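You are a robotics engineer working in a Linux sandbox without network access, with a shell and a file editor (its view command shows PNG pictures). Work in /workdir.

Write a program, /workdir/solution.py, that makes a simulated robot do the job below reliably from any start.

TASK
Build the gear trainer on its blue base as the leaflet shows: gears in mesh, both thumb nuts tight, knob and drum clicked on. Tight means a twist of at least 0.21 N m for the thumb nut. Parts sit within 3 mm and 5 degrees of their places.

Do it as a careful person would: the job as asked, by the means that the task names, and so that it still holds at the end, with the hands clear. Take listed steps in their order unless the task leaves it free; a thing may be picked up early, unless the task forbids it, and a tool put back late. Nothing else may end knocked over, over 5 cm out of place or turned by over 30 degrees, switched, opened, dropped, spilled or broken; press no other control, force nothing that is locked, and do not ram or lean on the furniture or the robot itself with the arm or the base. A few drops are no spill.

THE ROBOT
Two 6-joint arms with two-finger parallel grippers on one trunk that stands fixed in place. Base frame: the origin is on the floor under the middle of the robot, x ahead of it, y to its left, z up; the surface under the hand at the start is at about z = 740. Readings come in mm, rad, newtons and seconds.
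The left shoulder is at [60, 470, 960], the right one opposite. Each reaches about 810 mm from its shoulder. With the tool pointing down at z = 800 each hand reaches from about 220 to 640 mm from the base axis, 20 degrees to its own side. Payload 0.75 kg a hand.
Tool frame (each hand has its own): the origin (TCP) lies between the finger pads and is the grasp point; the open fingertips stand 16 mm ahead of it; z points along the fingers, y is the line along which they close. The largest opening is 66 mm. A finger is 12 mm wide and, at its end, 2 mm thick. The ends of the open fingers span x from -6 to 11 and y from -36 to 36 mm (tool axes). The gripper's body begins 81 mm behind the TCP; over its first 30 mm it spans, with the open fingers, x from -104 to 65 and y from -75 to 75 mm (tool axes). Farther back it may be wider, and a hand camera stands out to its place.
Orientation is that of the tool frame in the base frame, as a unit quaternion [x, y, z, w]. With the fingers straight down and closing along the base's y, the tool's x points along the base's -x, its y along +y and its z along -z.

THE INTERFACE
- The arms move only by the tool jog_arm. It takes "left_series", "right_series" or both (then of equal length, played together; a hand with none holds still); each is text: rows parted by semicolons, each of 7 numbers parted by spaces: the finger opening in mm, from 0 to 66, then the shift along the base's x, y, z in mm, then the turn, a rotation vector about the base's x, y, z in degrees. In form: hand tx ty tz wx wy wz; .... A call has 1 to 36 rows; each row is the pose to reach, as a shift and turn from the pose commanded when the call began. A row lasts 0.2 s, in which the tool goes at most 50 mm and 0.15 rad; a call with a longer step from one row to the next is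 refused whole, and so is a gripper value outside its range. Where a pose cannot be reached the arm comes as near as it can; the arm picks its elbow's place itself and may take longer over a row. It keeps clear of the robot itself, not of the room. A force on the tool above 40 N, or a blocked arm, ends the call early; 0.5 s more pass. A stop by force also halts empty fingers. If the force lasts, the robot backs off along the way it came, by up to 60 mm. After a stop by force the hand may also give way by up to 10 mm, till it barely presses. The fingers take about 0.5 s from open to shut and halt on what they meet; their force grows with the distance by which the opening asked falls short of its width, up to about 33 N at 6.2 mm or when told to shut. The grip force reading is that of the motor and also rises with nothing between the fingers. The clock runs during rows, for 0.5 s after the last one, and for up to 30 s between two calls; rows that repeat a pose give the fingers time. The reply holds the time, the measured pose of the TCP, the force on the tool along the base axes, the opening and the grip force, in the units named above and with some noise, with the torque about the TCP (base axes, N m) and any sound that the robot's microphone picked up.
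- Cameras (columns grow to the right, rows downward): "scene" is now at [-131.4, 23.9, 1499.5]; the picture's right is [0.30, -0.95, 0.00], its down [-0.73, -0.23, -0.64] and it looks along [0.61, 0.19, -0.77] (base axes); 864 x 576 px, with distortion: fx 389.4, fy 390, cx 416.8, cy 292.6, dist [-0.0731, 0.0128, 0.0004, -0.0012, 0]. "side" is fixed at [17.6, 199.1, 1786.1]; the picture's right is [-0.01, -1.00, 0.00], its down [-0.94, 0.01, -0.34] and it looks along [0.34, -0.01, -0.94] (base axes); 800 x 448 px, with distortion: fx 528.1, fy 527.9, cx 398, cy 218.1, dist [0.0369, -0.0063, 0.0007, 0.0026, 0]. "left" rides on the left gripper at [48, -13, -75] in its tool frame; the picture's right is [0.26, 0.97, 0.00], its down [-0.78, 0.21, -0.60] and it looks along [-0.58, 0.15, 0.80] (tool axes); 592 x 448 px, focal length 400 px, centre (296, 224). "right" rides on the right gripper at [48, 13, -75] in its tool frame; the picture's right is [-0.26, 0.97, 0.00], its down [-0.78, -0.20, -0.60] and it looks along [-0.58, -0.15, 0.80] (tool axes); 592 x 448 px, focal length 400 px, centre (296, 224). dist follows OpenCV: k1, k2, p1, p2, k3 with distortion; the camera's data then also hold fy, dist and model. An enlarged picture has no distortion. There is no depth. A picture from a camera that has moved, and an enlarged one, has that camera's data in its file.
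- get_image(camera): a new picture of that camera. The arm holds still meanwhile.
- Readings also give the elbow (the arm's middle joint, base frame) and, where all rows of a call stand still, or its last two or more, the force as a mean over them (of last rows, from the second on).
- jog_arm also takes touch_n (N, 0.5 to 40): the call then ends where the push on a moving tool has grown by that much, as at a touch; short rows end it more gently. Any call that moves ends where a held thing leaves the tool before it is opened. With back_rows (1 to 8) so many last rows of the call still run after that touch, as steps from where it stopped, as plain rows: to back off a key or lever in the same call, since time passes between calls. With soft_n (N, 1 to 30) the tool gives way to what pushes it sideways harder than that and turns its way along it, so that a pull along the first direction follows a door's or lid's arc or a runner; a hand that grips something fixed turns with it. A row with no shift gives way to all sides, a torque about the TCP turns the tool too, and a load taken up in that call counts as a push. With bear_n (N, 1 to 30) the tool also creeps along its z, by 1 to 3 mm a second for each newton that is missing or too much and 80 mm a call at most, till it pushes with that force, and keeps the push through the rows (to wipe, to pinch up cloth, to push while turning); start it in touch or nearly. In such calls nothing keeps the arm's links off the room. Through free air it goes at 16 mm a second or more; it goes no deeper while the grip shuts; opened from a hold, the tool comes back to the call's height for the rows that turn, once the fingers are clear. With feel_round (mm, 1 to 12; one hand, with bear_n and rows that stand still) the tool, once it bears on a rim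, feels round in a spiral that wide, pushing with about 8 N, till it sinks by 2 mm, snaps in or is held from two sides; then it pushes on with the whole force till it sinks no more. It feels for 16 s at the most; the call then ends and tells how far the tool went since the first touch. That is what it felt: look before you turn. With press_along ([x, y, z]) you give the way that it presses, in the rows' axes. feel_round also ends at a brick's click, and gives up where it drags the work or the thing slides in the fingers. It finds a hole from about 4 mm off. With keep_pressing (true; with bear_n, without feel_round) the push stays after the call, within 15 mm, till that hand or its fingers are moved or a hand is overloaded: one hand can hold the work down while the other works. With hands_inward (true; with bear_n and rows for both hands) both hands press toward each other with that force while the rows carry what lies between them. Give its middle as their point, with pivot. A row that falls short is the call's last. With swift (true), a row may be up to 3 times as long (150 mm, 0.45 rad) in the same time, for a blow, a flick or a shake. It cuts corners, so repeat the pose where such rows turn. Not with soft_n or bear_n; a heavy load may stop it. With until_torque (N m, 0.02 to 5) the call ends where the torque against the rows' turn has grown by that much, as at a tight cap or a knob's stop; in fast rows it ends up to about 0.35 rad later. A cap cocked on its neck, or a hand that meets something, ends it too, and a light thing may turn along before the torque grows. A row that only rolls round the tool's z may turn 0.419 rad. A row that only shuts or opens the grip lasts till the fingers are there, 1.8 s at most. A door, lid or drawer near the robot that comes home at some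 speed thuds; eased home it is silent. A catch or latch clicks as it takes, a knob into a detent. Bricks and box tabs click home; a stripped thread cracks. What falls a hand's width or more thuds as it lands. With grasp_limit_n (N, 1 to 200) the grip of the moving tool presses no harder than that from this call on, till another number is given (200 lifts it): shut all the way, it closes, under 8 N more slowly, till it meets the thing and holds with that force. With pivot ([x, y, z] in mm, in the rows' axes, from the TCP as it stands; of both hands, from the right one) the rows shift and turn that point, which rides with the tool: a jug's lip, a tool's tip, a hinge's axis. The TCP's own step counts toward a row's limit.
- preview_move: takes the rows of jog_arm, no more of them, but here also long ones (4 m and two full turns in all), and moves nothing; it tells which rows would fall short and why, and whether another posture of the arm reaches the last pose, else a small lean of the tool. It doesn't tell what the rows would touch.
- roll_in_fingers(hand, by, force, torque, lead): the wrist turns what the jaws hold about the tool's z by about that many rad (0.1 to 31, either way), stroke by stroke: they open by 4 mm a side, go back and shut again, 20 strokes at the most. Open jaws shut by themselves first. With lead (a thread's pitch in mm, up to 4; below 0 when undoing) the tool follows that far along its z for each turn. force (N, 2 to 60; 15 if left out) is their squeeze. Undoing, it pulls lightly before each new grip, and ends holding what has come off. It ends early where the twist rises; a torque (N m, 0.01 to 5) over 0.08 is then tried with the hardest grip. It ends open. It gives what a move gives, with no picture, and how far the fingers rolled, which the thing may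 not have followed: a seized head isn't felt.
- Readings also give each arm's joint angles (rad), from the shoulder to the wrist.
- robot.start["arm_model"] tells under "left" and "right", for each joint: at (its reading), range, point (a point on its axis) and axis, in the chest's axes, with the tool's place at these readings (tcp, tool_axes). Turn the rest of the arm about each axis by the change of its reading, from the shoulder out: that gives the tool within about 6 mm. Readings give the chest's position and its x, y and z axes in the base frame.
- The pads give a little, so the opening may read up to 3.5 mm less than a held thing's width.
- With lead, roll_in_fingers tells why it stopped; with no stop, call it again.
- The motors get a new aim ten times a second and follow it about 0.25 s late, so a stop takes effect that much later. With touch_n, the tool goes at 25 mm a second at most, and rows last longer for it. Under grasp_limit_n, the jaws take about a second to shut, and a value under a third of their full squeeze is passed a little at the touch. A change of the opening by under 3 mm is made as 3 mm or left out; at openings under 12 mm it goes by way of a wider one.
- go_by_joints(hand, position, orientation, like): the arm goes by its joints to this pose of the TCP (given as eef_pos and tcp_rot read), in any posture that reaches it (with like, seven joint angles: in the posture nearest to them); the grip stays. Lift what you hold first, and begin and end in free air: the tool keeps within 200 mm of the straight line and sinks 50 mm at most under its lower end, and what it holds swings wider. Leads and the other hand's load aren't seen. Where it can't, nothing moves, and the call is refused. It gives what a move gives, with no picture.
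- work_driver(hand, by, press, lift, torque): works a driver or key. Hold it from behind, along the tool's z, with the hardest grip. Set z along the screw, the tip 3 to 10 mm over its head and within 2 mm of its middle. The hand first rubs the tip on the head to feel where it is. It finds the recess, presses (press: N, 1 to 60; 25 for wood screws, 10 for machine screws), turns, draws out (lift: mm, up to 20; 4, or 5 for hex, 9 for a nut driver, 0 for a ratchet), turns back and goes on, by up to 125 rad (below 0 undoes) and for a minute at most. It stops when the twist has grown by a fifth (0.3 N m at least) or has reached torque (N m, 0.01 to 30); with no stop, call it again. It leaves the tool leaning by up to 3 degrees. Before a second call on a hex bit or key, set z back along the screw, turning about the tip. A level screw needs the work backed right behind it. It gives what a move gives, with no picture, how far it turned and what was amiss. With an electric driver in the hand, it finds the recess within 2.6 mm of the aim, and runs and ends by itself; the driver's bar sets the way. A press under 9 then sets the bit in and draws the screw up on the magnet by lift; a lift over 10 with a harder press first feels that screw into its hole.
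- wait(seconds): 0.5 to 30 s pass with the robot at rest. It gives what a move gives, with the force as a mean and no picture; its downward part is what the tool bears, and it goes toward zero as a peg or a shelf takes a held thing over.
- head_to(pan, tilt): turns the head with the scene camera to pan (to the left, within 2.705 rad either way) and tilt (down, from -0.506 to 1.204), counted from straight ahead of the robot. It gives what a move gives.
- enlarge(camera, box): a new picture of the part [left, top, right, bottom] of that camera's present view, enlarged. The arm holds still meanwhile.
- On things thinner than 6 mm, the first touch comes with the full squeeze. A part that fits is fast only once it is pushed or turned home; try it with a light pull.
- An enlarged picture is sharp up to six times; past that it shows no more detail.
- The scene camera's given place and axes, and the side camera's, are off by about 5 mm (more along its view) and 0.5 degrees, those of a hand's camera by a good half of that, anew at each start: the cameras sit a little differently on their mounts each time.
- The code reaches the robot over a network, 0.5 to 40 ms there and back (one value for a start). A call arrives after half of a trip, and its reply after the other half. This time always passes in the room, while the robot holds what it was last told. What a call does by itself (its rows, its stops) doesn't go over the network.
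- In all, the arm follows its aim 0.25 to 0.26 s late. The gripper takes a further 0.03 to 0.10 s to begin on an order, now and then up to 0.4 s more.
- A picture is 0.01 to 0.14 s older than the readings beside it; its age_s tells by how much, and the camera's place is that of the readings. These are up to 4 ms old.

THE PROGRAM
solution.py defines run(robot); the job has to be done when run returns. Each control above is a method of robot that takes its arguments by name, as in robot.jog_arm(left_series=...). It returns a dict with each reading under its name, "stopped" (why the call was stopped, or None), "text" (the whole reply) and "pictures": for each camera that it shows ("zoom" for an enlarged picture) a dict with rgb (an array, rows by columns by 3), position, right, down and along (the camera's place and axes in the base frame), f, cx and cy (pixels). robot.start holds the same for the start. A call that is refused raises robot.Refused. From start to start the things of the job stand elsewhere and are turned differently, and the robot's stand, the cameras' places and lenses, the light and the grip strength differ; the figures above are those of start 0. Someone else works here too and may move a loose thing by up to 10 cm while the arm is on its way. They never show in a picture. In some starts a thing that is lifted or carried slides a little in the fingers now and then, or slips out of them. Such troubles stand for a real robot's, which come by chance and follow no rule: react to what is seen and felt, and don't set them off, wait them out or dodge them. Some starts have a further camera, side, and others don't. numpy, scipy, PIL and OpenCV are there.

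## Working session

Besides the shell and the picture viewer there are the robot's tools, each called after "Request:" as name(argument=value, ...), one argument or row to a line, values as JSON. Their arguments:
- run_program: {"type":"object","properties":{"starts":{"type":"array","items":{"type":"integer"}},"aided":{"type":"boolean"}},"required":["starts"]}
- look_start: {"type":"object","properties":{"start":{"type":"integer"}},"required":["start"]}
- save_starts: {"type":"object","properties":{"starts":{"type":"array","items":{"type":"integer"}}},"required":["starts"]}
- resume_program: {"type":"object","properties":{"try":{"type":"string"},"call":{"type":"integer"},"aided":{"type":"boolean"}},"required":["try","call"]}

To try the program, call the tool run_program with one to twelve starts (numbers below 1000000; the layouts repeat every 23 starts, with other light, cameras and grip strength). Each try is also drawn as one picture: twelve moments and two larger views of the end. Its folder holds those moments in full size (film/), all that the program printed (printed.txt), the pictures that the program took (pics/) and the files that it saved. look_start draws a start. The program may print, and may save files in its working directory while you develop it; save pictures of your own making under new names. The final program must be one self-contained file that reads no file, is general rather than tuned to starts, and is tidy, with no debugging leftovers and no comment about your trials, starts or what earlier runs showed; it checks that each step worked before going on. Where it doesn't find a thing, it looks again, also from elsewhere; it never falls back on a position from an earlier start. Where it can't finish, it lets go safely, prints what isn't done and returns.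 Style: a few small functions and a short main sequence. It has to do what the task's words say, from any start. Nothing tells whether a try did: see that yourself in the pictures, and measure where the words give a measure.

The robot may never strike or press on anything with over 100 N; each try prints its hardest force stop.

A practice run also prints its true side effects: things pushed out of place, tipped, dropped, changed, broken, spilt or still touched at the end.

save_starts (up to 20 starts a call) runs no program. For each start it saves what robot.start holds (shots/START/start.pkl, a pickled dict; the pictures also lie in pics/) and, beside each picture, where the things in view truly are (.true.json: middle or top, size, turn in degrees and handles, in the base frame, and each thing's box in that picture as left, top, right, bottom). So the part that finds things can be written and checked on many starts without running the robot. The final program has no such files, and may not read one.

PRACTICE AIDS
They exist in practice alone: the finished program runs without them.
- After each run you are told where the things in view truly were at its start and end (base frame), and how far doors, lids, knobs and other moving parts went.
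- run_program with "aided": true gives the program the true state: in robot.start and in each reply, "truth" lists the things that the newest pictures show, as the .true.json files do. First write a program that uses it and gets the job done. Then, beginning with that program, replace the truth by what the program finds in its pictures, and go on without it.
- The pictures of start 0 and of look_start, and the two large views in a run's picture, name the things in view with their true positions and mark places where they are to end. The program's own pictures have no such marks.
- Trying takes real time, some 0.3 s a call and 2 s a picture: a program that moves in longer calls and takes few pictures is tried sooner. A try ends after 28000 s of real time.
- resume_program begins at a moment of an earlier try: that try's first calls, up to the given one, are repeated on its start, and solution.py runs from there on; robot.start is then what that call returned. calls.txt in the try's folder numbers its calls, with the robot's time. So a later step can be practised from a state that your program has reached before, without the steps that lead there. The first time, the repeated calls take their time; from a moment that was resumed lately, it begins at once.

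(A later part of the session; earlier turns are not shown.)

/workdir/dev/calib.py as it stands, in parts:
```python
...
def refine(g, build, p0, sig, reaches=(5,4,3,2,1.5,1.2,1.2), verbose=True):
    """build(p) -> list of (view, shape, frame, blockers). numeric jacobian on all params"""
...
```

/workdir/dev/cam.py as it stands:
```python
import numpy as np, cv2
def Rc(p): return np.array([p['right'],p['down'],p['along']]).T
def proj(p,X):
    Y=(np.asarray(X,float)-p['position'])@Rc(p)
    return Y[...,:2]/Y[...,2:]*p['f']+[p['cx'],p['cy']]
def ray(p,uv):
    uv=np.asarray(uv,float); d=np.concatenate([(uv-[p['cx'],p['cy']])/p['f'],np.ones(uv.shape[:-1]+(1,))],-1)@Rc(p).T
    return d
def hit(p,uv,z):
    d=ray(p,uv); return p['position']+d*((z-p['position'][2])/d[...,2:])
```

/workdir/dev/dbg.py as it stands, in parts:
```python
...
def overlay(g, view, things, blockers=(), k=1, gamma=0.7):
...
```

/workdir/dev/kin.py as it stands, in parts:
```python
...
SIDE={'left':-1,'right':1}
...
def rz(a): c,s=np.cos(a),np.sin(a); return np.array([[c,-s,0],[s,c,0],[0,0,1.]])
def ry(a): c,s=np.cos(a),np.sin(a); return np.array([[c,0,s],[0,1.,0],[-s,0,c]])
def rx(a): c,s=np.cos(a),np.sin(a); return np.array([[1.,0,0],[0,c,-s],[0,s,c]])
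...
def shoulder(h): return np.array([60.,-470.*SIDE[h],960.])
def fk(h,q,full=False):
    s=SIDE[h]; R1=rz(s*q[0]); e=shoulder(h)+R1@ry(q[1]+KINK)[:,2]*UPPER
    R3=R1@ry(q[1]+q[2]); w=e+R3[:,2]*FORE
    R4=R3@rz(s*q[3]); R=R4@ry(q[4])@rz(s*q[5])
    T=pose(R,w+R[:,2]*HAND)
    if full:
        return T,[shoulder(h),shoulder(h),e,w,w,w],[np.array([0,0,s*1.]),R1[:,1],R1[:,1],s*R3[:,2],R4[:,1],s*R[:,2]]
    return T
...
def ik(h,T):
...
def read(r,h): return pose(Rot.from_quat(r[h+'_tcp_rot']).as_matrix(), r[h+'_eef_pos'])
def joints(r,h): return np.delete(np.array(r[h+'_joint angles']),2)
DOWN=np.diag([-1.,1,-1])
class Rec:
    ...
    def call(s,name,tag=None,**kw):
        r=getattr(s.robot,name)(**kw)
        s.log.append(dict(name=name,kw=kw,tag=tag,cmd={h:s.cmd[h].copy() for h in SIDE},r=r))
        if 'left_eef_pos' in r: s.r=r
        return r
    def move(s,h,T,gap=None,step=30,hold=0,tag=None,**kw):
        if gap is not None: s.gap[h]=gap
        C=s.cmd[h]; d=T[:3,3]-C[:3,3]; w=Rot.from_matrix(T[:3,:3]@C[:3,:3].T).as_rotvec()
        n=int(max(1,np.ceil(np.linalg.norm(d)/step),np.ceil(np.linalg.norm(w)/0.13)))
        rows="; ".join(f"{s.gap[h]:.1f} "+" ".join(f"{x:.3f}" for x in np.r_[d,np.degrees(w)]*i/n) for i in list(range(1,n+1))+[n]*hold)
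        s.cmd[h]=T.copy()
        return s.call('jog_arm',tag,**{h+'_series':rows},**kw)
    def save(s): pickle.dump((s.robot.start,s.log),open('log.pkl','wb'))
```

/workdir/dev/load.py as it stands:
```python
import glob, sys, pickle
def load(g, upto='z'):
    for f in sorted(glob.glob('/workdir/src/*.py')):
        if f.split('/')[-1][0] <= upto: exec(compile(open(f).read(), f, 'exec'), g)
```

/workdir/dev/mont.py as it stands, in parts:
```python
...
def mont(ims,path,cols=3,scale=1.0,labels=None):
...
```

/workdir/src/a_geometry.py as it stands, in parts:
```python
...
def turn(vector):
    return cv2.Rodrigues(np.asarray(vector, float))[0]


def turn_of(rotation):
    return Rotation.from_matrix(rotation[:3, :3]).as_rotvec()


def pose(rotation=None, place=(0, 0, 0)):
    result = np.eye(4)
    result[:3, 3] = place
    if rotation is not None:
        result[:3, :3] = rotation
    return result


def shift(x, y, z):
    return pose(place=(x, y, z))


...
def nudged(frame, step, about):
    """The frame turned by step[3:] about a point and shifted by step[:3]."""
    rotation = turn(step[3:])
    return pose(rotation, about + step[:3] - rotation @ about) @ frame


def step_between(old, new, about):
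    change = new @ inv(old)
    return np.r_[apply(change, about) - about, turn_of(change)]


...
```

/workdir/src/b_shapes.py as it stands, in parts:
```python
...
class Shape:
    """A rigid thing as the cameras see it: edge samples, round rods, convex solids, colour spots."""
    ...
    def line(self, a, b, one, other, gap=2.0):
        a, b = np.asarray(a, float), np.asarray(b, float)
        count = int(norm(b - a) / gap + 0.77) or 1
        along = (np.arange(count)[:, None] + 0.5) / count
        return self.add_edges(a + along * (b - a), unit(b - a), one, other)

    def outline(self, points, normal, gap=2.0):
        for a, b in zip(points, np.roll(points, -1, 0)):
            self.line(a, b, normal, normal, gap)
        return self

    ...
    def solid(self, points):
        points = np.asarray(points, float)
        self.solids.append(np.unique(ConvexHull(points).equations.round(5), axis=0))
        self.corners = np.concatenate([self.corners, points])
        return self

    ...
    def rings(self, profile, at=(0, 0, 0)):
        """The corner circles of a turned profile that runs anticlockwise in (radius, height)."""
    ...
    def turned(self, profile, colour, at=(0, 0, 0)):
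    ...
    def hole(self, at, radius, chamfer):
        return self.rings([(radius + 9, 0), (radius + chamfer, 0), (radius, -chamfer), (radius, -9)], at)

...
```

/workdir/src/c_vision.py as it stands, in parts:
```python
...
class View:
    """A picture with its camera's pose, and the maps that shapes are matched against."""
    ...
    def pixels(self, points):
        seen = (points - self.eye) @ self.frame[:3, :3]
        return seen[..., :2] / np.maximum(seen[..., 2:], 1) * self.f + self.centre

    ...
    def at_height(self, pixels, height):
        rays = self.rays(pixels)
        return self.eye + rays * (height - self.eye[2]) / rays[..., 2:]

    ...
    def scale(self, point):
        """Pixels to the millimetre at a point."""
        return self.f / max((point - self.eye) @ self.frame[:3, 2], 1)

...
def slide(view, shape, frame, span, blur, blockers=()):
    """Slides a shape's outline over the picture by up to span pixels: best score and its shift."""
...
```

View /tmp/a.png

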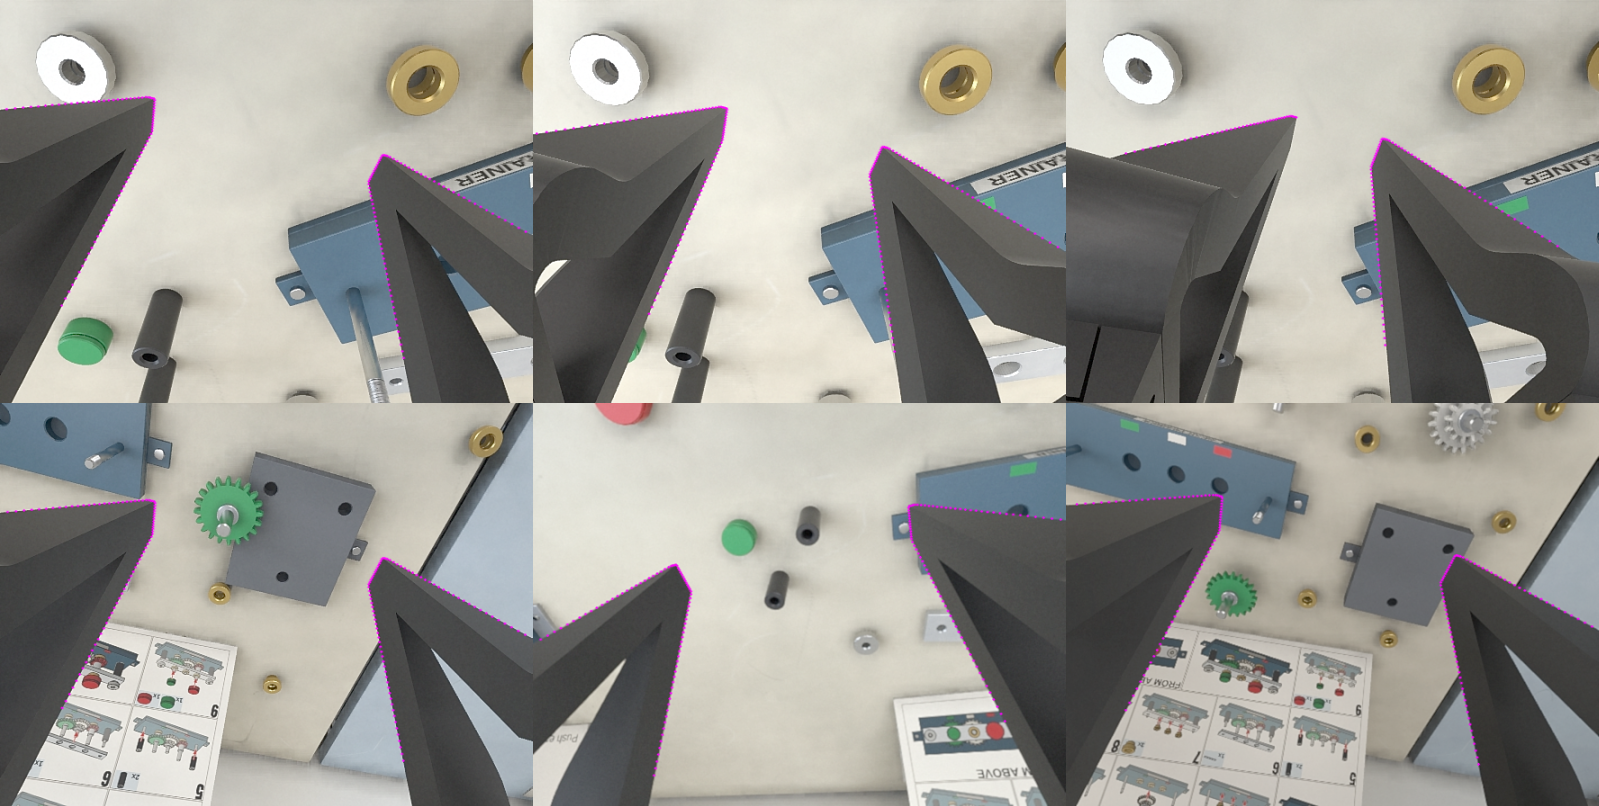

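```bash
cd /workdir && cat > /tmp/f.py <<'EOF'
import sys; sys.path.insert(0,'/workdir/dev')
from load import *; load(globals()); import kin, time
from calib import refine; from dbg import overlay; from mont import mont
np.set_printoptions(linewidth=200,suppress=True,precision=2)
def base(p):
    W,L,H,hr,hc,mx,mw,ml,sy,sr,sh,tl,tw,th,sp=p
    s=Shape().box((-W,-L,0),(W,L,H),3.0)
    for y,c in ((sp,'red'),(0,'white'),(-sp,'green')):
        s.hole((0,y,H),hr,hc)
        s.outline(np.array([(-mx-mw,y-ml,H),(-mx+mw,y-ml,H),(-mx+mw,y+ml,H),(-mx-mw,y+ml,H)]),Z,1.0)
    for sg in (-1,1):
        s.turned([(sr,H),(sr,sh-1),(sr-1,sh),(0,sh)],'steel',(0,sg*sy,0))
        s.box((-tw,min(sg*L,sg*(L+tl)),0),(tw,max(sg*L,sg*(L+tl)),th),3.0)
    return s
def hand(gap):
    s=Shape()
    for sg in (-1,1):
        pts=[(x,y,16.2) for x in (-1.7,8.3) for y in (0,1.85)]+[(x,y,-30) for x in (-18.2,18.2) for y in (4.5,23)]+[(x,y,-62) for x in (-25,25) for y in (5,25)]
        s.solid((np.array(pts)+gap/2*Y)*(1,sg,1))
    return s
p0=np.array([45,125,16,9.2,1,38,4,9,104.5,4,84,20,11,5,48])
B=pose(turn(Z*rad(0.3)),(448,160.5,740))
st,log=pickle.load(open('runs/005_start0/log.pkl','rb'))
M=np.array([[0.2563, -0.7762, -0.5761, 47.7689+2], [0.9666, 0.2057, 0.153, -13.2052], [-0.0003, -0.596, 0.803, -74.573-2.5], [0.0, 0.0, 0.0, 1.0]]); M[:3,:3]=Rotation.from_matrix(M[:3,:3]).as_matrix()
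D=[]; S=base(p0)
for i,l in enumerate(log):
    if l['name']=='get_image' and l['tag'][0] not in('gap','part'):
        r=log[i-1]['r']; T=kin.read(r,'left'); v=View(l['r']['pictures']['left'],T@M); bl=[(hand(66),T)]
        t=time.time(); best=[]
        for roll,sc in product((-4,-2,0,2,4),(-0.05,0,.05)):
            F=nudged(B,np.r_[v.frame[:3,2]*sc*norm(v.eye-B[:3,3]),v.frame[:3,2]*rad(roll)],v.eye)
            a,sh=slide(v,S,F,60,3,bl); best.append((a,nudged(F,np.r_[0,0,0,v.frame[:3,:3]@[-sh[1],sh[0],0]/v.f],v.eye)))
        a,F=max(best,key=lambda b:b[0])
        F,ag=fit([v],S,F,[15,15,15,5,5,5],bl,prior=B,about=T[:3,3],reaches=(10,6,4,2,1.5,1.2))
        print(l['tag'],round(a,2),round(ag,2),round(time.time()-t,1)); D.append([v,F,bl,T,r])
n=len(p0)
def build(p):
    s=base(p[:n]); return [(v,s,nudged(F,p[n+6*i:n+6*i+6],T[:3,3]),bl) for i,(v,F,bl,T,r) in enumerate(D)]
sig=np.r_[[2.]*n,np.tile([5,5,5,.05,.05,.05],len(D))]; sig[n-1]=.001
p,sd=refine(globals(),build,np.r_[p0,np.zeros(6*len(D))],sig,(3,2,1.2,1.2)); print(p[:n],sd[:n])
out=[]
for (v,s,F,bl),d in zip(build(p),D):
    T=d[3]; true=B@inv(F)@T; e=step_between(T,true,T[:3,3]); print(kin.joints(d[4],'left'),e[:3],np.degrees(e[3:])); out.append((kin.ik('left',T),T,true))
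pickle.dump(out,open('/tmp/obs.pkl','wb'))
it=build(p); mont([overlay(globals(),it[i][0],[it[i][1:3]],it[i][3]) for i in (0,2,4,7,12,15)],'/tmp/a.png',3,0.9)
EOF
time python3 /tmp/f.py
```

```text
([430, 160, 900], 40, 0, 0) 0.58 0.69 0.1
([430, 160, 860], 40, 0, 0) 0.66 0.7 0.2
([450, 140, 830], 40, 0, 0) 0.72 0.77 0.1
([450, 140, 830], 0, 0, 0) 0.74 0.79 0.1
([450, 140, 850], -50, 0, 0) 0.66 0.78 0.2
([450, 140, 850], 90, 0, 0) 0.64 0.74 0.2
([450, 140, 850], 130, 0, 0) 0.68 0.74 0.2
([450, 140, 850], 0, 20, 0) 0.77 0.75 0.1
([450, 140, 850], 0, -15, 0) 0.74 0.75 0.2
([450, 140, 850], 0, 0, 20) 0.75 0.78 0.1
([450, 140, 850], 0, 0, -20) 0.69 0.8 0.2
([400, 220, 900], 0, 0, 0) 0.67 0.7 0.2
([400, 220, 950], 0, 0, 0) 0.6 0.7 0.2
([440, 60, 900], 40, 0, 0) 0.65 0.7 0.2
([450, 140, 830], 40, 0, 0) 0.74 0.8 0.2
([380, 140, 870], 40, 20, 0) 0.68 0.73 0.2
([520, 140, 900], 40, -10, 0) 0.68 0.78 0.1
([450, 140, 830], 40, 0, 0) 0.7 0.79 0.2
agree 0.85 n 7397
[ 45.19 125.49  15.73   9.26   0.03  37.97   4.13   9.18 104.16   3.9   83.91  21.76  11.94   3.07  48.  ] [0.06 0.18 0.84 0.03 0.04 0.05 0.03 0.07 0.22 0.07 0.86 0.31 0.17 0.91 0.  ]
[ 0.7   0.5   1.4  -0.    1.24  0.7 ] [0.9  2.91 0.9 ] [-0.89  1.92  0.9 ]
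[ 0.7   0.55  1.44 -0.    1.15  0.7 ] [1.21 3.05 0.73] [-0.83  1.9   1.04]
[ 0.7   0.68  1.33 -0.    1.14  0.7 ] [1.66 3.06 0.62] [-0.81  2.07  0.97]
[ 0.7   0.69  1.32 -0.    1.13  0.  ] [1.85 3.36 0.57] [-0.96  2.3   0.87]
[ 0.7   0.69  1.29  0.01  1.2  -0.88] [1.61 3.11 0.42] [-0.85  1.73  0.8 ]
[ 0.7   0.68  1.28 -0.02  1.21  1.58] [1.52 3.14 0.19] [-0.96  1.62  0.96]
[ 0.71  0.68  1.27 -0.02  1.22  2.27] [1.52 3.13 0.02] [-0.94  1.6   1.01]
[ 0.7   0.5   1.67  0.01  0.65 -0.01] [ 3.07  4.31 -0.81] [-0.67  1.94  1.16]
[ 0.7   0.87  0.93  0.    1.61 -0.01] [2.32 2.88 1.43] [-1.05  2.27  0.61]
[ 0.83  0.72  1.27 -0.36  1.24  0.25] [ 1.45  5.27 -1.01] [-0.96  2.05  1.08]
[ 0.56  0.69  1.28  0.37  1.24 -0.26] [2.65 2.08 2.39] [-1.19  1.61  0.59]
[ 0.63  0.34  1.7   0.01  1.13 -0.01] [0.22 2.7  0.64] [-0.93  1.78  1.12]
[ 0.63  0.28  1.61  0.01  1.28 -0.01] [0.47 2.55 0.62] [-0.88  1.93  0.77]
[ 0.83  0.81  0.85 -0.01  1.48  0.69] [2.41 3.34 1.59] [-0.65  2.05  0.42]
[ 0.7   0.71  1.32 -0.01  1.13  0.7 ] [1.87 2.68 0.71] [-0.73  2.1   1.12]
[ 0.8   0.31  1.89 -0.02  0.61  0.71] [ 1.63  4.69 -1.97] [-0.71  1.22  1.02]
[ 0.63  1.13  0.25 -0.01  1.92  0.69] [0.88 4.67 1.36] [-1.16  1.9  -0.05]
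[ 0.71  0.68  1.38 -0.01  1.07  0.7 ] [1.75 2.93 0.58] [-0.86  2.12  1.06]
real	0m9.165s
user	0m9.807s
sys	0m0.235s
```

View /tmp/a.png

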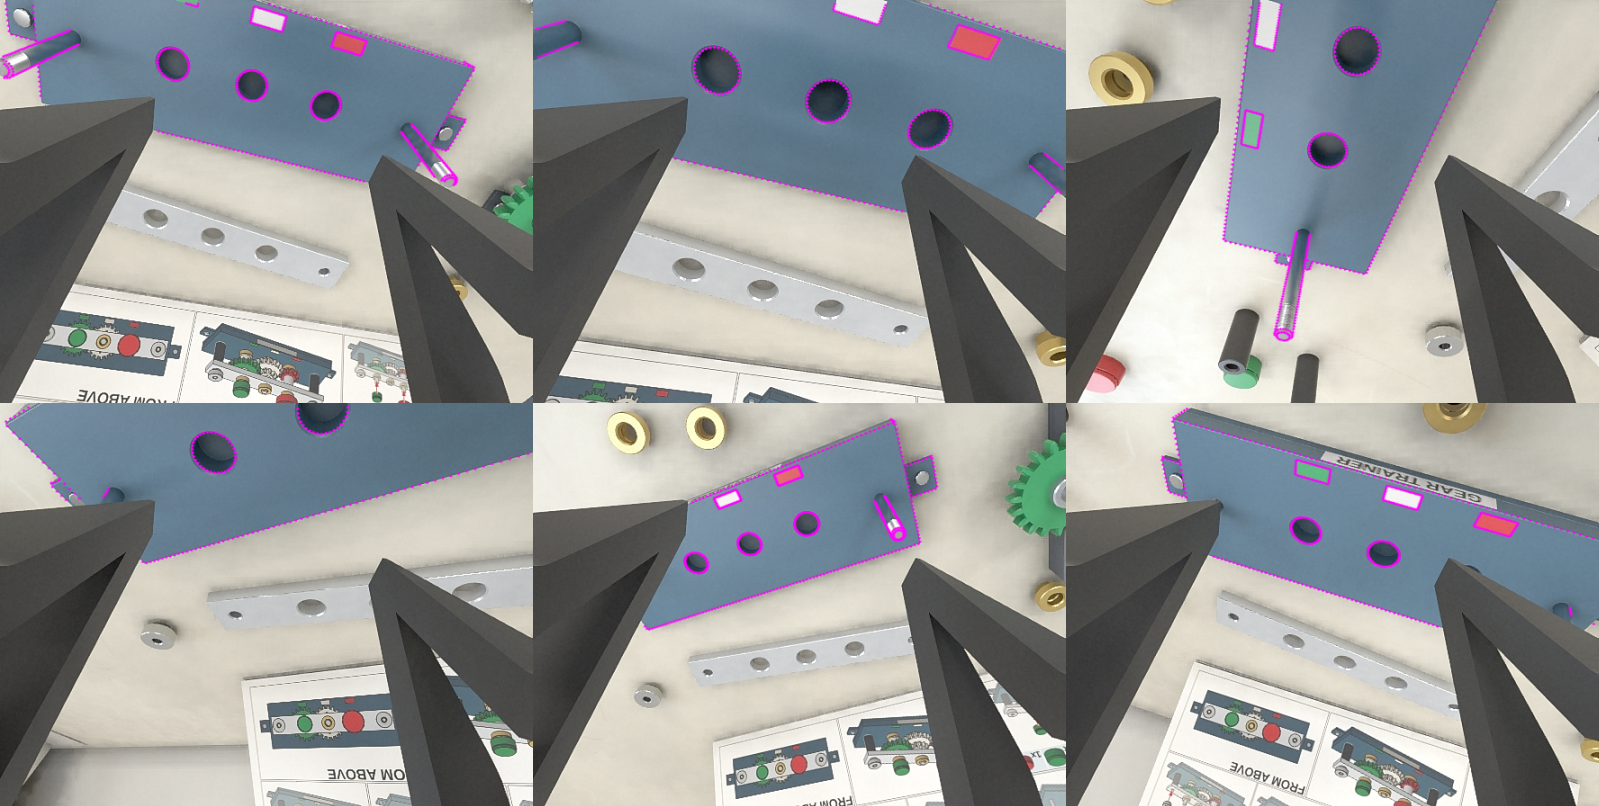

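```bash
cd /workdir && cat > /tmp/g.py <<'EOF'
import sys; sys.path.insert(0,'/workdir/dev')
from load import *; load(globals()); import kin, time
from scipy.optimize import least_squares
np.set_printoptions(linewidth=200,suppress=True,precision=2)
obs=pickle.load(open('/tmp/obs.pkl','rb'))
def res(p):
    out=[]
    for q,T,true in obs:
        F=pose(turn(p[9:12]),p[6:9])@kin.fk('left',q+p[:6])@pose(turn(p[15:18]),p[12:15])
        e=step_between(F,true,T[:3,3]); out.append(np.r_[e[:3],np.degrees(e[3:])*3])
    return np.r_[np.ravel(out),p[:6]/0.1,p[6:9]/20,p[9:12]/.02,p[12:15]/2,p[15:]/.02]
s=least_squares(res,np.zeros(18)); print(np.degrees(s.x[:6]),s.x[6:9],np.degrees(s.x[9:12]),s.x[12:15],np.degrees(s.x[15:])); r=s.fun[:-18].reshape(-1,6)/[1,1,1,3,3,3]; print(r,r.std(0))
EOF
python3 /tmp/g.py
cat > solution.py <<'EOF'
import sys; sys.path.insert(0,'/workdir/dev')
from kin import *
from cam import proj, hit
import cv2
def tool(h,p,yaw=0,lean=0,roll=0):
    d=np.array(p)-shoulder(h); az=np.arctan2(d[1],d[0])
    return pose(rz(az)@ry(-np.radians(lean))@rx(np.radians(roll))@rz(np.radians(yaw))@DOWN,p)
def run(robot):
    b=Rec(robot)
    b.move('right',pose(DOWN,[300,-520,1000]))
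    b.move('left',pose(DOWN,[300,520,1000]))
    sc=b.call('get_image','scene',camera='scene')['pictures']['scene']
    c=sc['rgb'].astype(float); m=((c[...,2]>1.35*c[...,0])&(c[...,2]>c[...,1])&(c[...,2]>50)&(c[...,0]<90)).astype(np.uint8)
    n,lab,stt,cen=cv2.connectedComponentsWithStats(cv2.morphologyEx(m,cv2.MORPH_OPEN,np.ones((5,5))))
    best=max((i for i in range(1,n) if abs(hit(sc,cen[i],756)[1])<330 and hit(sc,cen[i],756)[0]>350),key=lambda i:stt[i,4]); B=hit(sc,cen[best],756); u,v=cen[best]
    b.call('enlarge',B,camera='scene',box=[int(u-90),int(v-65),int(u+90),int(v+55)])
    b.call('enlarge','wide',camera='scene',box=[int(u-225),max(0,int(v-200)),int(u+225),max(0,int(v-200))+300])
    rng=np.random.default_rng(1)
    for h in ('left','right'):
        k=0
        for _ in range(300):
            yaw,lean,roll=rng.uniform(-90,90),rng.uniform(-10,50),rng.uniform(-15,15)
            T=tool(h,B+[0,-SIDE[h]*rng.uniform(0,100),0],yaw,lean,roll); eye=T[:3,:3]@[48,13*SIDE[h],-75]; look=T[:3,:3]@[-.45,-.12*SIDE[h],.88]
            T[:3,3]+=-eye-look*rng.uniform(180,270)
            q=ik(h,T)
            if q is None or T[2,3]<875 or q[2]<0.3 or abs(q[4])<0.3 or abs(q[5])>2.5 or abs(q[3])>1 or T[0,3]>540: continue
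            b.move(h,T,hold=1); p=b.call('get_image','view',camera=h)['pictures'][h]
            if k%3==0: b.call('enlarge','zoom',camera=h,box=[148,20,444,244])
            k+=1
            if k==14: break
        b.move(h,pose(DOWN,[300,-520*SIDE[h],1000]))
    b.save()
EOF
```

```text
[-0.75 -0.59 -0.04  1.62  1.17 -0.55] [-3.06 -0.29 -2.23] [0.02 0.42 0.11] [ 0.22  0.14 -0.51] [0.16 0.1  0.02]
[[-0.14 -0.26  0.5   0.09  0.    0.1 ]
 [-0.03 -0.08  0.35  0.1   0.02  0.1 ]
 [ 0.15 -0.11  0.07  0.12  0.19  0.01]
 [ 0.16  0.05  0.06 -0.14  0.34 -0.08]
 [-0.23 -0.03 -0.3  -0.13 -0.23 -0.09]
 [ 0.16  0.17 -0.4   0.01 -0.14  0.05]
 [ 0.05  0.28 -0.57 -0.05 -0.06  0.11]
 [ 0.27 -0.27  0.08 -0.08  0.18  0.  ]
 [ 0.74 -0.03 -0.22 -0.02  0.16 -0.08]
 [ 0.22  0.5  -0.22 -0.48  0.   -0.28]
 [ 0.01 -0.12 -0.19  0.16 -0.09  0.07]
 [-0.37  0.18  0.51  0.02 -0.11  0.13]
 [ 0.1  -0.01  0.45  0.13 -0.   -0.01]
 [ 0.27 -0.61  0.46  0.19 -0.04 -0.01]
 [ 0.35 -0.43  0.13  0.18  0.22  0.11]
 [-1.11  0.48 -0.99 -0.19 -0.49 -0.19]
 [-0.73  0.54  0.12  0.02 -0.02 -0.03]
 [ 0.14 -0.24  0.12  0.02  0.26  0.02]] [0.41 0.31 0.39 0.16 0.19 0.11]
```

Request:
run_program(
  starts=[4,5,7],
)

```text
start 4: the program ran to its end; ended at 82 s after 73 calls; force stops 0; side effects: none; picture: runs/009_start4/film.png
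truly, at the start (base frame, mm): brass bush middle [357.0, -13.0, 748.0], turned -100.0 degrees; brass bush middle [376.0, 121.0, 748.0], turned 128.0 degrees; brass bush middle [535.0, -51.0, 748.0], turned -79.0 degrees; brass bush middle [261.0, 256.0, 748.0], turned -17.0 degrees; brass bush middle [528.0, -187.0, 748.0], turned -116.0 degrees; brass bush middle [352.0, -98.0, 748.0], turned 131.0 degrees; red gear shaft middle [536.0, 4.0, 756.0], turned -37.0 degrees; white gear shaft middle [616.0, 176.0, 772.0], turned -143.0 degrees; green gear shaft middle [446.0, 234.0, 770.0], turned -146.0 degrees; bearing bridge middle [253.0, -9.0, 745.0], turned 77.0 degrees; spacer pillar middle [363.0, -168.0, 762.0], turned -8.0 degrees; spacer pillar middle [541.0, -533.0, 762.0], turned 147.0 degrees; thumb nut middle [368.0, -347.0, 747.0], turned 55.0 degrees; thumb nut middle [359.0, -287.0, 747.0], turned -55.0 degrees; hand knob middle [595.0, -278.0, 748.0], turned 81.0 degrees; output drum middle [599.0, -194.0, 748.0], turned 115.0 degrees
truly, at the end (base frame, mm): brass bush middle [357.0, -13.0, 748.0], turned -100.0 degrees; brass bush middle [376.0, 121.0, 748.0], turned 128.0 degrees; brass bush middle [535.0, -51.0, 748.0], turned -79.0 degrees; brass bush middle [261.0, 256.0, 748.0], turned -17.0 degrees; brass bush middle [528.0, -187.0, 748.0], turned -116.0 degrees; brass bush middle [352.0, -98.0, 748.0], turned 131.0 degrees; red gear shaft middle [536.0, 4.0, 756.0], turned -37.0 degrees; white gear shaft middle [616.0, 176.0, 772.0], turned -143.0 degrees; green gear shaft middle [446.0, 234.0, 770.0], turned -146.0 degrees; bearing bridge middle [253.0, -9.0, 745.0], turned 77.0 degrees; spacer pillar middle [363.0, -168.0, 762.0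], turned -8.0 degrees; spacer pillar middle [541.0, -533.0, 762.0], turned 147.0 degrees; thumb nut middle [368.0, -347.0, 747.0], turned 55.0 degrees; thumb nut middle [359.0, -287.0, 747.0], turned -55.0 degrees; hand knob middle [595.0, -278.0, 748.0], turned 81.0 degrees; output drum middle [599.0, -194.0, 748.0], turned 115.0 degrees

start 5: the program ran to its end; ended at 88 s after 73 calls; force stops 0; side effects: none; picture: runs/009_start5/film.png
truly, at the start (base frame, mm): brass bush middle [384.0, 199.0, 748.0], turned -17.0 degrees; brass bush middle [604.0, 167.0, 748.0], turned 60.0 degrees; brass bush middle [440.0, 222.0, 748.0], turned -38.0 degrees; brass bush middle [314.0, 235.0, 748.0], turned -53.0 degrees; brass bush middle [650.0, 405.0, 748.0], turned 109.0 degrees; brass bush middle [337.0, -157.0, 748.0], turned 12.0 degrees; red gear shaft middle [557.0, 101.0, 782.0], turned -49.0 degrees; white gear shaft middle [434.0, 32.0, 776.0], turned 65.0 degrees; green gear shaft middle [494.0, 393.0, 782.0], turned -42.0 degrees; bearing bridge middle [352.0, 11.0, 745.0], turned -89.0 degrees; spacer pillar middle [407.0, -244.0, 762.0], turned 37.0 degrees; spacer pillar middle [438.0, -355.0, 762.0], turned -64.0 degrees; thumb nut middle [416.0, -111.0, 747.0], turned 94.0 degrees; thumb nut middle [486.0, -252.0, 747.0], turned 98.0 degrees; hand knob middle [592.0, -276.0, 748.0], turned 157.0 degrees; output drum middle [640.0, -148.0, 748.0], turned -25.0 degrees
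truly, at the end (base frame, mm): brass bush middle [384.0, 199.0, 748.0], turned -17.0 degrees; brass bush middle [604.0, 167.0, 748.0], turned 60.0 degrees; brass bush middle [440.0, 222.0, 748.0], turned -38.0 degrees; brass bush middle [314.0, 235.0, 748.0], turned -53.0 degrees; brass bush middle [650.0, 405.0, 748.0], turned 109.0 degrees; brass bush middle [337.0, -157.0, 748.0], turned 12.0 degrees; red gear shaft middle [557.0, 101.0, 782.0], turned -49.0 degrees; white gear shaft middle [434.0, 32.0, 776.0], turned 65.0 degrees; green gear shaft middle [494.0, 393.0, 782.0], turned -42.0 degrees; bearing bridge middle [352.0, 11.0, 745.0], turned -89.0 degrees; spacer pillar middle [407.0, -244.0, 762.0], turned 37.0 degrees; spacer pillar middle [438.0, -355.0, 762.0], turned -64.0 degrees; thumb nut middle [416.0, -111.0, 747.0], turned 94.0 degrees; thumb nut middle [486.0, -252.0, 747.0], turned 98.0 degrees; hand knob middle [592.0, -276.0, 748.0], turned 157.0 degrees; output drum middle [640.0, -148.0, 748.0], turned -25.0 degrees

start 7: the program ran to its end; ended at 91 s after 73 calls; force stops 0; side effects: none; picture: runs/009_start7/film.png
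truly, at the start (base frame, mm): brass bush middle [474.0, 187.0, 748.0], turned 130.0 degrees; brass bush middle [335.0, 289.0, 748.0], turned -106.0 degrees; brass bush middle [643.0, 113.0, 748.0], turned 129.0 degrees; brass bush middle [452.0, 411.0, 748.0], turned 57.0 degrees; brass bush middle [710.0, 336.0, 748.0], turned 174.0 degrees; brass bush middle [332.0, 379.0, 748.0], turned 29.0 degrees; red gear shaft middle [577.0, 95.0, 782.0], turned -50.0 degrees; white gear shaft middle [378.0, 161.0, 776.0], turned 65.0 degrees; green gear shaft middle [457.0, 269.0, 782.0], turned 93.0 degrees; bearing bridge middle [339.0, -22.0, 745.0], turned -121.0 degrees; spacer pillar middle [633.0, 21.0, 762.0], turned -173.0 degrees; spacer pillar middle [408.0, -409.0, 762.0], turned 154.0 degrees; thumb nut middle [421.0, -330.0, 747.0], turned -20.0 degrees; thumb nut middle [473.0, -315.0, 747.0], turned -17.0 degrees; hand knob middle [623.0, -145.0, 748.0], turned -31.0 degrees; output drum middle [561.0, -321.0, 748.0], turned 23.0 degrees
truly, at the end (base frame, mm): brass bush middle [474.0, 187.0, 748.0], turned 130.0 degrees; brass bush middle [335.0, 289.0, 748.0], turned -106.0 degrees; brass bush middle [643.0, 113.0, 748.0], turned 129.0 degrees; brass bush middle [452.0, 411.0, 748.0], turned 57.0 degrees; brass bush middle [710.0, 336.0, 748.0], turned 174.0 degrees; brass bush middle [332.0, 379.0, 748.0], turned 29.0 degrees; red gear shaft middle [577.0, 95.0, 782.0], turned -50.0 degrees; white gear shaft middle [378.0, 161.0, 776.0], turned 65.0 degrees; green gear shaft middle [457.0, 269.0, 782.0], turned 93.0 degrees; bearing bridge middle [339.0, -22.0, 745.0], turned -121.0 degrees; spacer pillar middle [633.0, 21.0, 762.0], turned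 -173.0 degrees; spacer pillar middle [408.0, -409.0, 762.0], turned 154.0 degrees; thumb nut middle [421.0, -330.0, 747.0], turned -20.0 degrees; thumb nut middle [473.0, -315.0, 747.0], turned -17.0 degrees; hand knob middle [623.0, -145.0, 748.0], turned -31.0 degrees; output drum middle [561.0, -321.0, 748.0], turned 23.0 degrees
```

```bash
cd /workdir; ls runs; stat -c '%y %n' runs/*/log.pkl | tail -3
```

```text
002_start0
003_start0
004_start0
005_start0
006_start0
007_start0
008_start0
009_start4
009_start5
009_start7
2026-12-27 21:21:17.164500733 +0000 runs/009_start4/log.pkl
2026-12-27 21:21:18.792500811 +0000 runs/009_start5/log.pkl
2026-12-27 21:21:21.004500917 +0000 runs/009_start7/log.pkl
```

```bash
cd /workdir && cat > dev/cal2.py <<'EOF'
import sys; sys.path.insert(0,'/workdir/dev')
from load import *; load(globals(),'c'); import kin, time
from calib import refine; from dbg import overlay; from mont import mont
np.set_printoptions(linewidth=200,suppress=True,precision=2)
def base(p):
    W,L,H,hr,hc,mx,mw,ml,sy,sr,sh,tl,tw,th,sp=p
    s=Shape().box((-W,-L,0),(W,L,H),3.0)
    for y,c in ((sp,'red'),(0,'white'),(-sp,'green')):
        s.rings([(hr+9,H),(hr,H),(hr,H-9)],(0,y,0))
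        s.outline(np.array([(-mx-mw,y-ml,H),(-mx+mw,y-ml,H),(-mx+mw,y+ml,H),(-mx-mw,y+ml,H)]),Z,1.0)
    for sg in (-1,1):
        s.turned([(sr,H),(sr,sh-hc),(sr-hc,sh),(0,sh)],'steel',(0,sg*sy,0))
        s.box((-tw,min(sg*L,sg*(L+tl)),0),(tw,max(sg*L,sg*(L+tl)),th),3.0)
    return s
def hand(gap,edges=False):
    s=Shape()
    for sg in (-1,1):
        tip=np.array([(-1.6,0,16.2),(8.4,0,16.2),(8.4,1.85,16.2),(-1.6,1.85,16.2)]); root=np.array([(-18.1,4.5,-32.5),(18.3,4.5,-32.5),(18.3,23.1,-32.5),(-18.1,23.1,-32.5)])
        top=np.array([(x,y,-62) for x in (-25,25) for y in (5,25)])
        tip,root,top=[(a+gap/2*Y)*(1,sg,1) for a in (tip,root,top)]
        if edges: s.line(tip[0],root[0],-sg*Y,-sg*Y,1.5).line(tip[2],root[2],X,X,1.5).line(tip[0],tip[1],-sg*Y,-sg*Y,0.8).line(tip[1],tip[2],X,X,0.5)
        else: s.solid(np.r_[tip,root,top])
    return s
def nominal(h):
    s=SIDE[h]; return pose(Rotation.from_matrix([[-s*0.2563,-0.7762,-0.5761],[0.9666,-s*0.2057,-s*0.153],[0,-0.596,0.803]]).as_matrix(),(48,13*s,-74.5))
def mount(d,h):
    M=nominal(h); v=View(d['pictures'][h],M); s=hand(d[h+'_finger_gap'],True)
    sc,sh=slide(v,s,np.eye(4),40,2); F=shift(*(M[:3,:2]@sh/v.scale(15*Z)))
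    F,a=fit([v],s,F,[5,5,5,.3,.3,.3],prior=np.eye(4),about=v.eye,reaches=(10,6,3,2,1.2)); return inv(F)@M
p0=np.array([45,125,16,9.2,1,38,4,9,104.5,4,84,22,12,3,48]); S=base(p0)
if __name__=='__main__':
  D=[]; ims=[]
  for run in ('009_start4','009_start5','009_start7'):
    st,log=pickle.load(open(f'runs/{run}/log.pkl','rb')); M={h:mount(st,h) for h in HANDS}
    for i,l in enumerate(log):
        if l['name']=='enlarge' and l['kw']['camera']=='scene' and not isinstance(l['tag'],str):
            v=View(l['r']['pictures']['zoom']); best=[]
            for yaw in range(-12,13,2):
                F=pose(turn(Z*rad(yaw)),l['tag']*(1,1,0)+740*Z); a,sh=slide(v,S,F,50,3); c=F[:3,3]+16*Z
                best.append((a,shift(*(v.at_height(v.pixels(c)+sh,756)-c))@F))
            a,B=max(best,key=lambda b:b[0]); B,ag=fit([v],S,B,[20,20,.01,.01,.01,5]); print(run,a,ag,B[:3,3],np.degrees(turn_of(B)))
        if l['name']=='jog_arm': r=l['r']
        if l['name']=='get_image' and l['tag']=='view':
            h=l['kw']['camera']; T=kin.read(r,h); v=View(l['r']['pictures'][h],T@M[h]); bl=[(hand(66),T)]; best=[]
            for roll,sc in product((-6,-4,-2,0,2,4,6),(-0.05,0,.05)):
                F=nudged(B,np.r_[v.frame[:3,2]*sc*norm(v.eye-B[:3,3]),v.frame[:3,2]*rad(roll)],v.eye)
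                a,sh=slide(v,S,F,80,3,bl); best.append((a,nudged(F,np.r_[0,0,0,v.frame[:3,:3]@[-sh[1],sh[0],0]/v.f],v.eye)))
            a,F=max(best,key=lambda b:b[0])
            F,ag=fit([v],S,F,[15,15,15,5,5,5],bl,prior=B,about=T[:3,3],reaches=(10,6,4,2,1.5,1.2))
            print(h[0],round(a,2),round(ag,2),end='; '); D.append(dict(run=run,h=h,v=[v],F=F,bl=bl,T=T,B=B,ag=ag,q=kin.joints(r,h),cmd=l['cmd'][h]))
        if l['name']=='enlarge' and isinstance(l['tag'],str) and l['tag']=='zoom': D[-1]['v'].append(View(l['r']['pictures']['zoom'],D[-1]['v'][0].frame))
    print()
  D=[d for d in D if d['ag']>0.55]
  E=[d for d in D if len(d['v'])>1]
  n=len(p0)
  def build(p):
    s=base(p[:n]); return [(v,s,nudged(d['F'],p[n+6*i:n+6*i+6],d['T'][:3,3]),d['bl']) for i,d in enumerate(E) for v in d['v']]
  sig=np.r_[[2.]*n,np.tile([5,5,5,.05,.05,.05],len(E))]; sig[1]=.001; sig[2]=.001
  p,sd=refine(globals(),build,np.r_[p0,np.zeros(6*len(E))],sig,(3,2,1.2,1.2)); print(p[:n],sd[:n])
  S=base(p[:n])
  for d in D:
    d['F'],_=fit(d['v'],S,d['F'],[30,30,30,10,10,10],d['bl'],reaches=(2,1.5,1.2)); d['true']=d['B']@inv(d['F'])@d['T']
  pickle.dump([{k:v for k,v in d.items() if k not in('v','bl')} for d in D],open('/tmp/obs2.pkl','wb'))
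  it=build(p); mont([overlay(globals(),it[i][0],[it[i][1:3]],it[i][3]) for i in (1,3,11,21,31,41)],'/tmp/a.png',3,0.9)
EOF
time python3 dev/cal2.py
cat > /tmp/g.py <<'EOF'
import sys; sys.path.insert(0,'/workdir/dev')
from load import *; load(globals(),'c'); import kin, time
from scipy.optimize import least_squares
np.set_printoptions(linewidth=200,suppress=True,precision=2)
D=pickle.load(open('/tmp/obs2.pkl','rb'))
for run in ('009_start4','009_start5','009_start7'):
  for h in HANDS:
    obs=[d for d in D if d['run']==run and d['h']==h]
    def res(p):
        out=[]
        for d in obs:
            T=d['T']; q=kin.ik(h,T)
            F=nudged(kin.fk(h,q+p[:6]),p[6:12],kin.shoulder(h))@pose(turn(p[15:18]),p[12:15])
            e=step_between(F,d['true'],T[:3,3]); out.append(np.r_[e[:3],np.degrees(e[3:])*3])
        return np.r_[np.ravel(out),p[:6]/0.1,p[6:9]/20,p[9:12]/.002,p[12:15]/2,p[15:]/.02]
    r0=res(np.zeros(18))[:-18].reshape(-1,6)/[1,1,1,3,3,3]
    s=least_squares(res,np.zeros(18)); r=s.fun[:-18].reshape(-1,6)/[1,1,1,3,3,3]
    print(run,h,len(obs),'raw',r0.mean(0),'res',r.std(0)); print('   ',np.degrees(s.x[:6]),s.x[6:9],np.degrees(s.x[9:12]),s.x[12:15],np.degrees(s.x[15:]))
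EOF
python3 /tmp/g.py
```

```text
009_start4 0.614309 0.4149739655925512 [ 458.48 -145.71  740.  ] [-0.   -0.    0.07]
l 0.48 0.71; l 0.46 0.77; l 0.52 0.79; l 0.5 0.79; l 0.49 0.72; l 0.4 0.75; l 0.49 0.78; l 0.5 0.74; l 0.46 0.73; l 0.48 0.78; l 0.5 0.77; l 0.49 0.77; l 0.44 0.71; l 0.49 0.78; r 0.55 0.71; r 0.49 0.67; r 0.5 0.69; r 0.44 0.71; r 0.53 0.77; r 0.58 0.71; r 0.49 0.7; r 0.55 0.75; r 0.58 0.73; r 0.61 0.75; r 0.57 0.71; r 0.6 0.73; r 0.57 0.72; r 0.56 0.73; 
009_start5 0.5934785 0.6335040851537083 [494.24   4.16 740.  ] [-0.    0.    0.08]
l 0.43 0.59; l 0.48 0.64; l 0.52 0.67; l 0.48 0.68; l 0.43 0.68; l 0.51 0.66; l 0.52 0.65; l 0.48 0.63; l 0.55 0.72; l 0.5 0.66; l 0.49 0.66; l 0.48 0.64; l 0.43 0.63; l 0.45 0.65; r 0.49 0.75; r 0.49 0.67; r 0.56 0.73; r 0.49 0.65; r 0.5 0.67; r 0.51 0.75; r 0.56 0.76; r 0.47 0.75; r 0.45 0.68; r 0.55 0.72; r 0.54 0.71; r 0.59 0.76; r 0.52 0.7; r 0.63 0.79; 
009_start7 0.7044631 0.5155825823245447 [511.72   2.21 740.  ] [ 0.   -0.    0.06]
l 0.49 0.68; l 0.58 0.73; l 0.48 0.71; l 0.5 0.72; l 0.5 0.66; l 0.66 0.75; l 0.46 0.67; l 0.55 0.75; l 0.5 0.7; l 0.62 0.73; l 0.47 0.66; l 0.6 0.73; l 0.6 0.74; l 0.51 0.71; r 0.54 0.74; r 0.57 0.74; r 0.49 0.77; r 0.55 0.75; r 0.5 0.74; r 0.47 0.72; r 0.58 0.75; r 0.52 0.63; r 0.46 0.75; r 0.48 0.78; r 0.53 0.77; r 0.53 0.76; r 0.59 0.74; r 0.47 0.77; 
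agree 0.73 n 24112
[ 45.03 125.    16.     9.14   0.93  37.77   4.18   9.17 104.36   3.95  83.31  21.87  11.92   2.99  48.13] [0.03 0.   0.   0.03 0.06 0.03 0.02 0.03 0.06 0.03 0.11 0.07 0.05 0.11 0.04]
009_start4 left 14 raw [16.83  6.6  -1.9  -0.31  5.15  3.48] res [0.34 0.4  0.39 0.07 0.09 0.11]
    [-1.25 -0.56 -0.03  4.02  3.48  1.58] [22.42 -1.83 -4.86] [-0.06  0.08  0.  ] [-0.3  0.1  0.7] [-0.06 -0.06 -0.06]
009_start4 right 14 raw [10.91 -4.25 -1.28  0.34 -0.57 -0.48] res [0.43 0.32 0.34 0.1  0.17 0.08]
    [-0.16 -0.19 -0.14  0.03 -0.29  0.3 ] [ 8.97 -4.32 -4.24] [ 0. -0. -0.] [ 0.53 -0.05 -0.91] [ 0.11 -0.06  0.01]
009_start5 left 14 raw [-0.85 -2.61 -2.69  2.54 -0.04  0.  ] res [4.   3.66 6.91 1.   1.24 0.14]
    [ 0.76  3.15 -3.52 -1.97  2.27  1.05] [-3.81  1.91  2.62] [-0.06  0.04 -0.  ] [-1.75  0.45 -5.37] [-0.06  0.11 -0.04]
009_start5 right 14 raw [-3.28 -4.55 -2.61 -0.23 -1.22 -0.82] res [0.25 0.22 0.33 0.08 0.09 0.07]
    [ 0.17 -0.42  0.29 -1.1  -0.5   1.19] [-5.32 -3.74 -5.76] [-0.03 -0.03  0.  ] [ 0.12 -0.3  -0.52] [ 0.08 -0.1   0.05]
009_start7 left 14 raw [15.97 -0.81 -0.8  -0.5   2.33 -2.71] res [0.26 0.35 0.21 0.08 0.15 0.07]
    [-0.91 -0.74  0.23  2.68  1.85 -4.34] [20.29 -5.74 -6.32] [-0.04  0.03  0.  ] [ 0.01 -0.09 -0.72] [-0.   -0.08  0.17]
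009_start7 right 14 raw [14.17 -9.96 -1.28  1.5   1.07  1.68] res [0.63 0.33 0.29 0.1  0.27 0.05]
    [-0.54 -0.29  0.02  2.24  0.04 -2.64] [ 15.4  -11.39  -4.15] [-0.01 -0.02 -0.  ] [-0.16  0.07 -0.31] [ 0.05 -0.13 -0.11]
real	0m51.647s
user	0m52.285s
sys	0m2.118s
```

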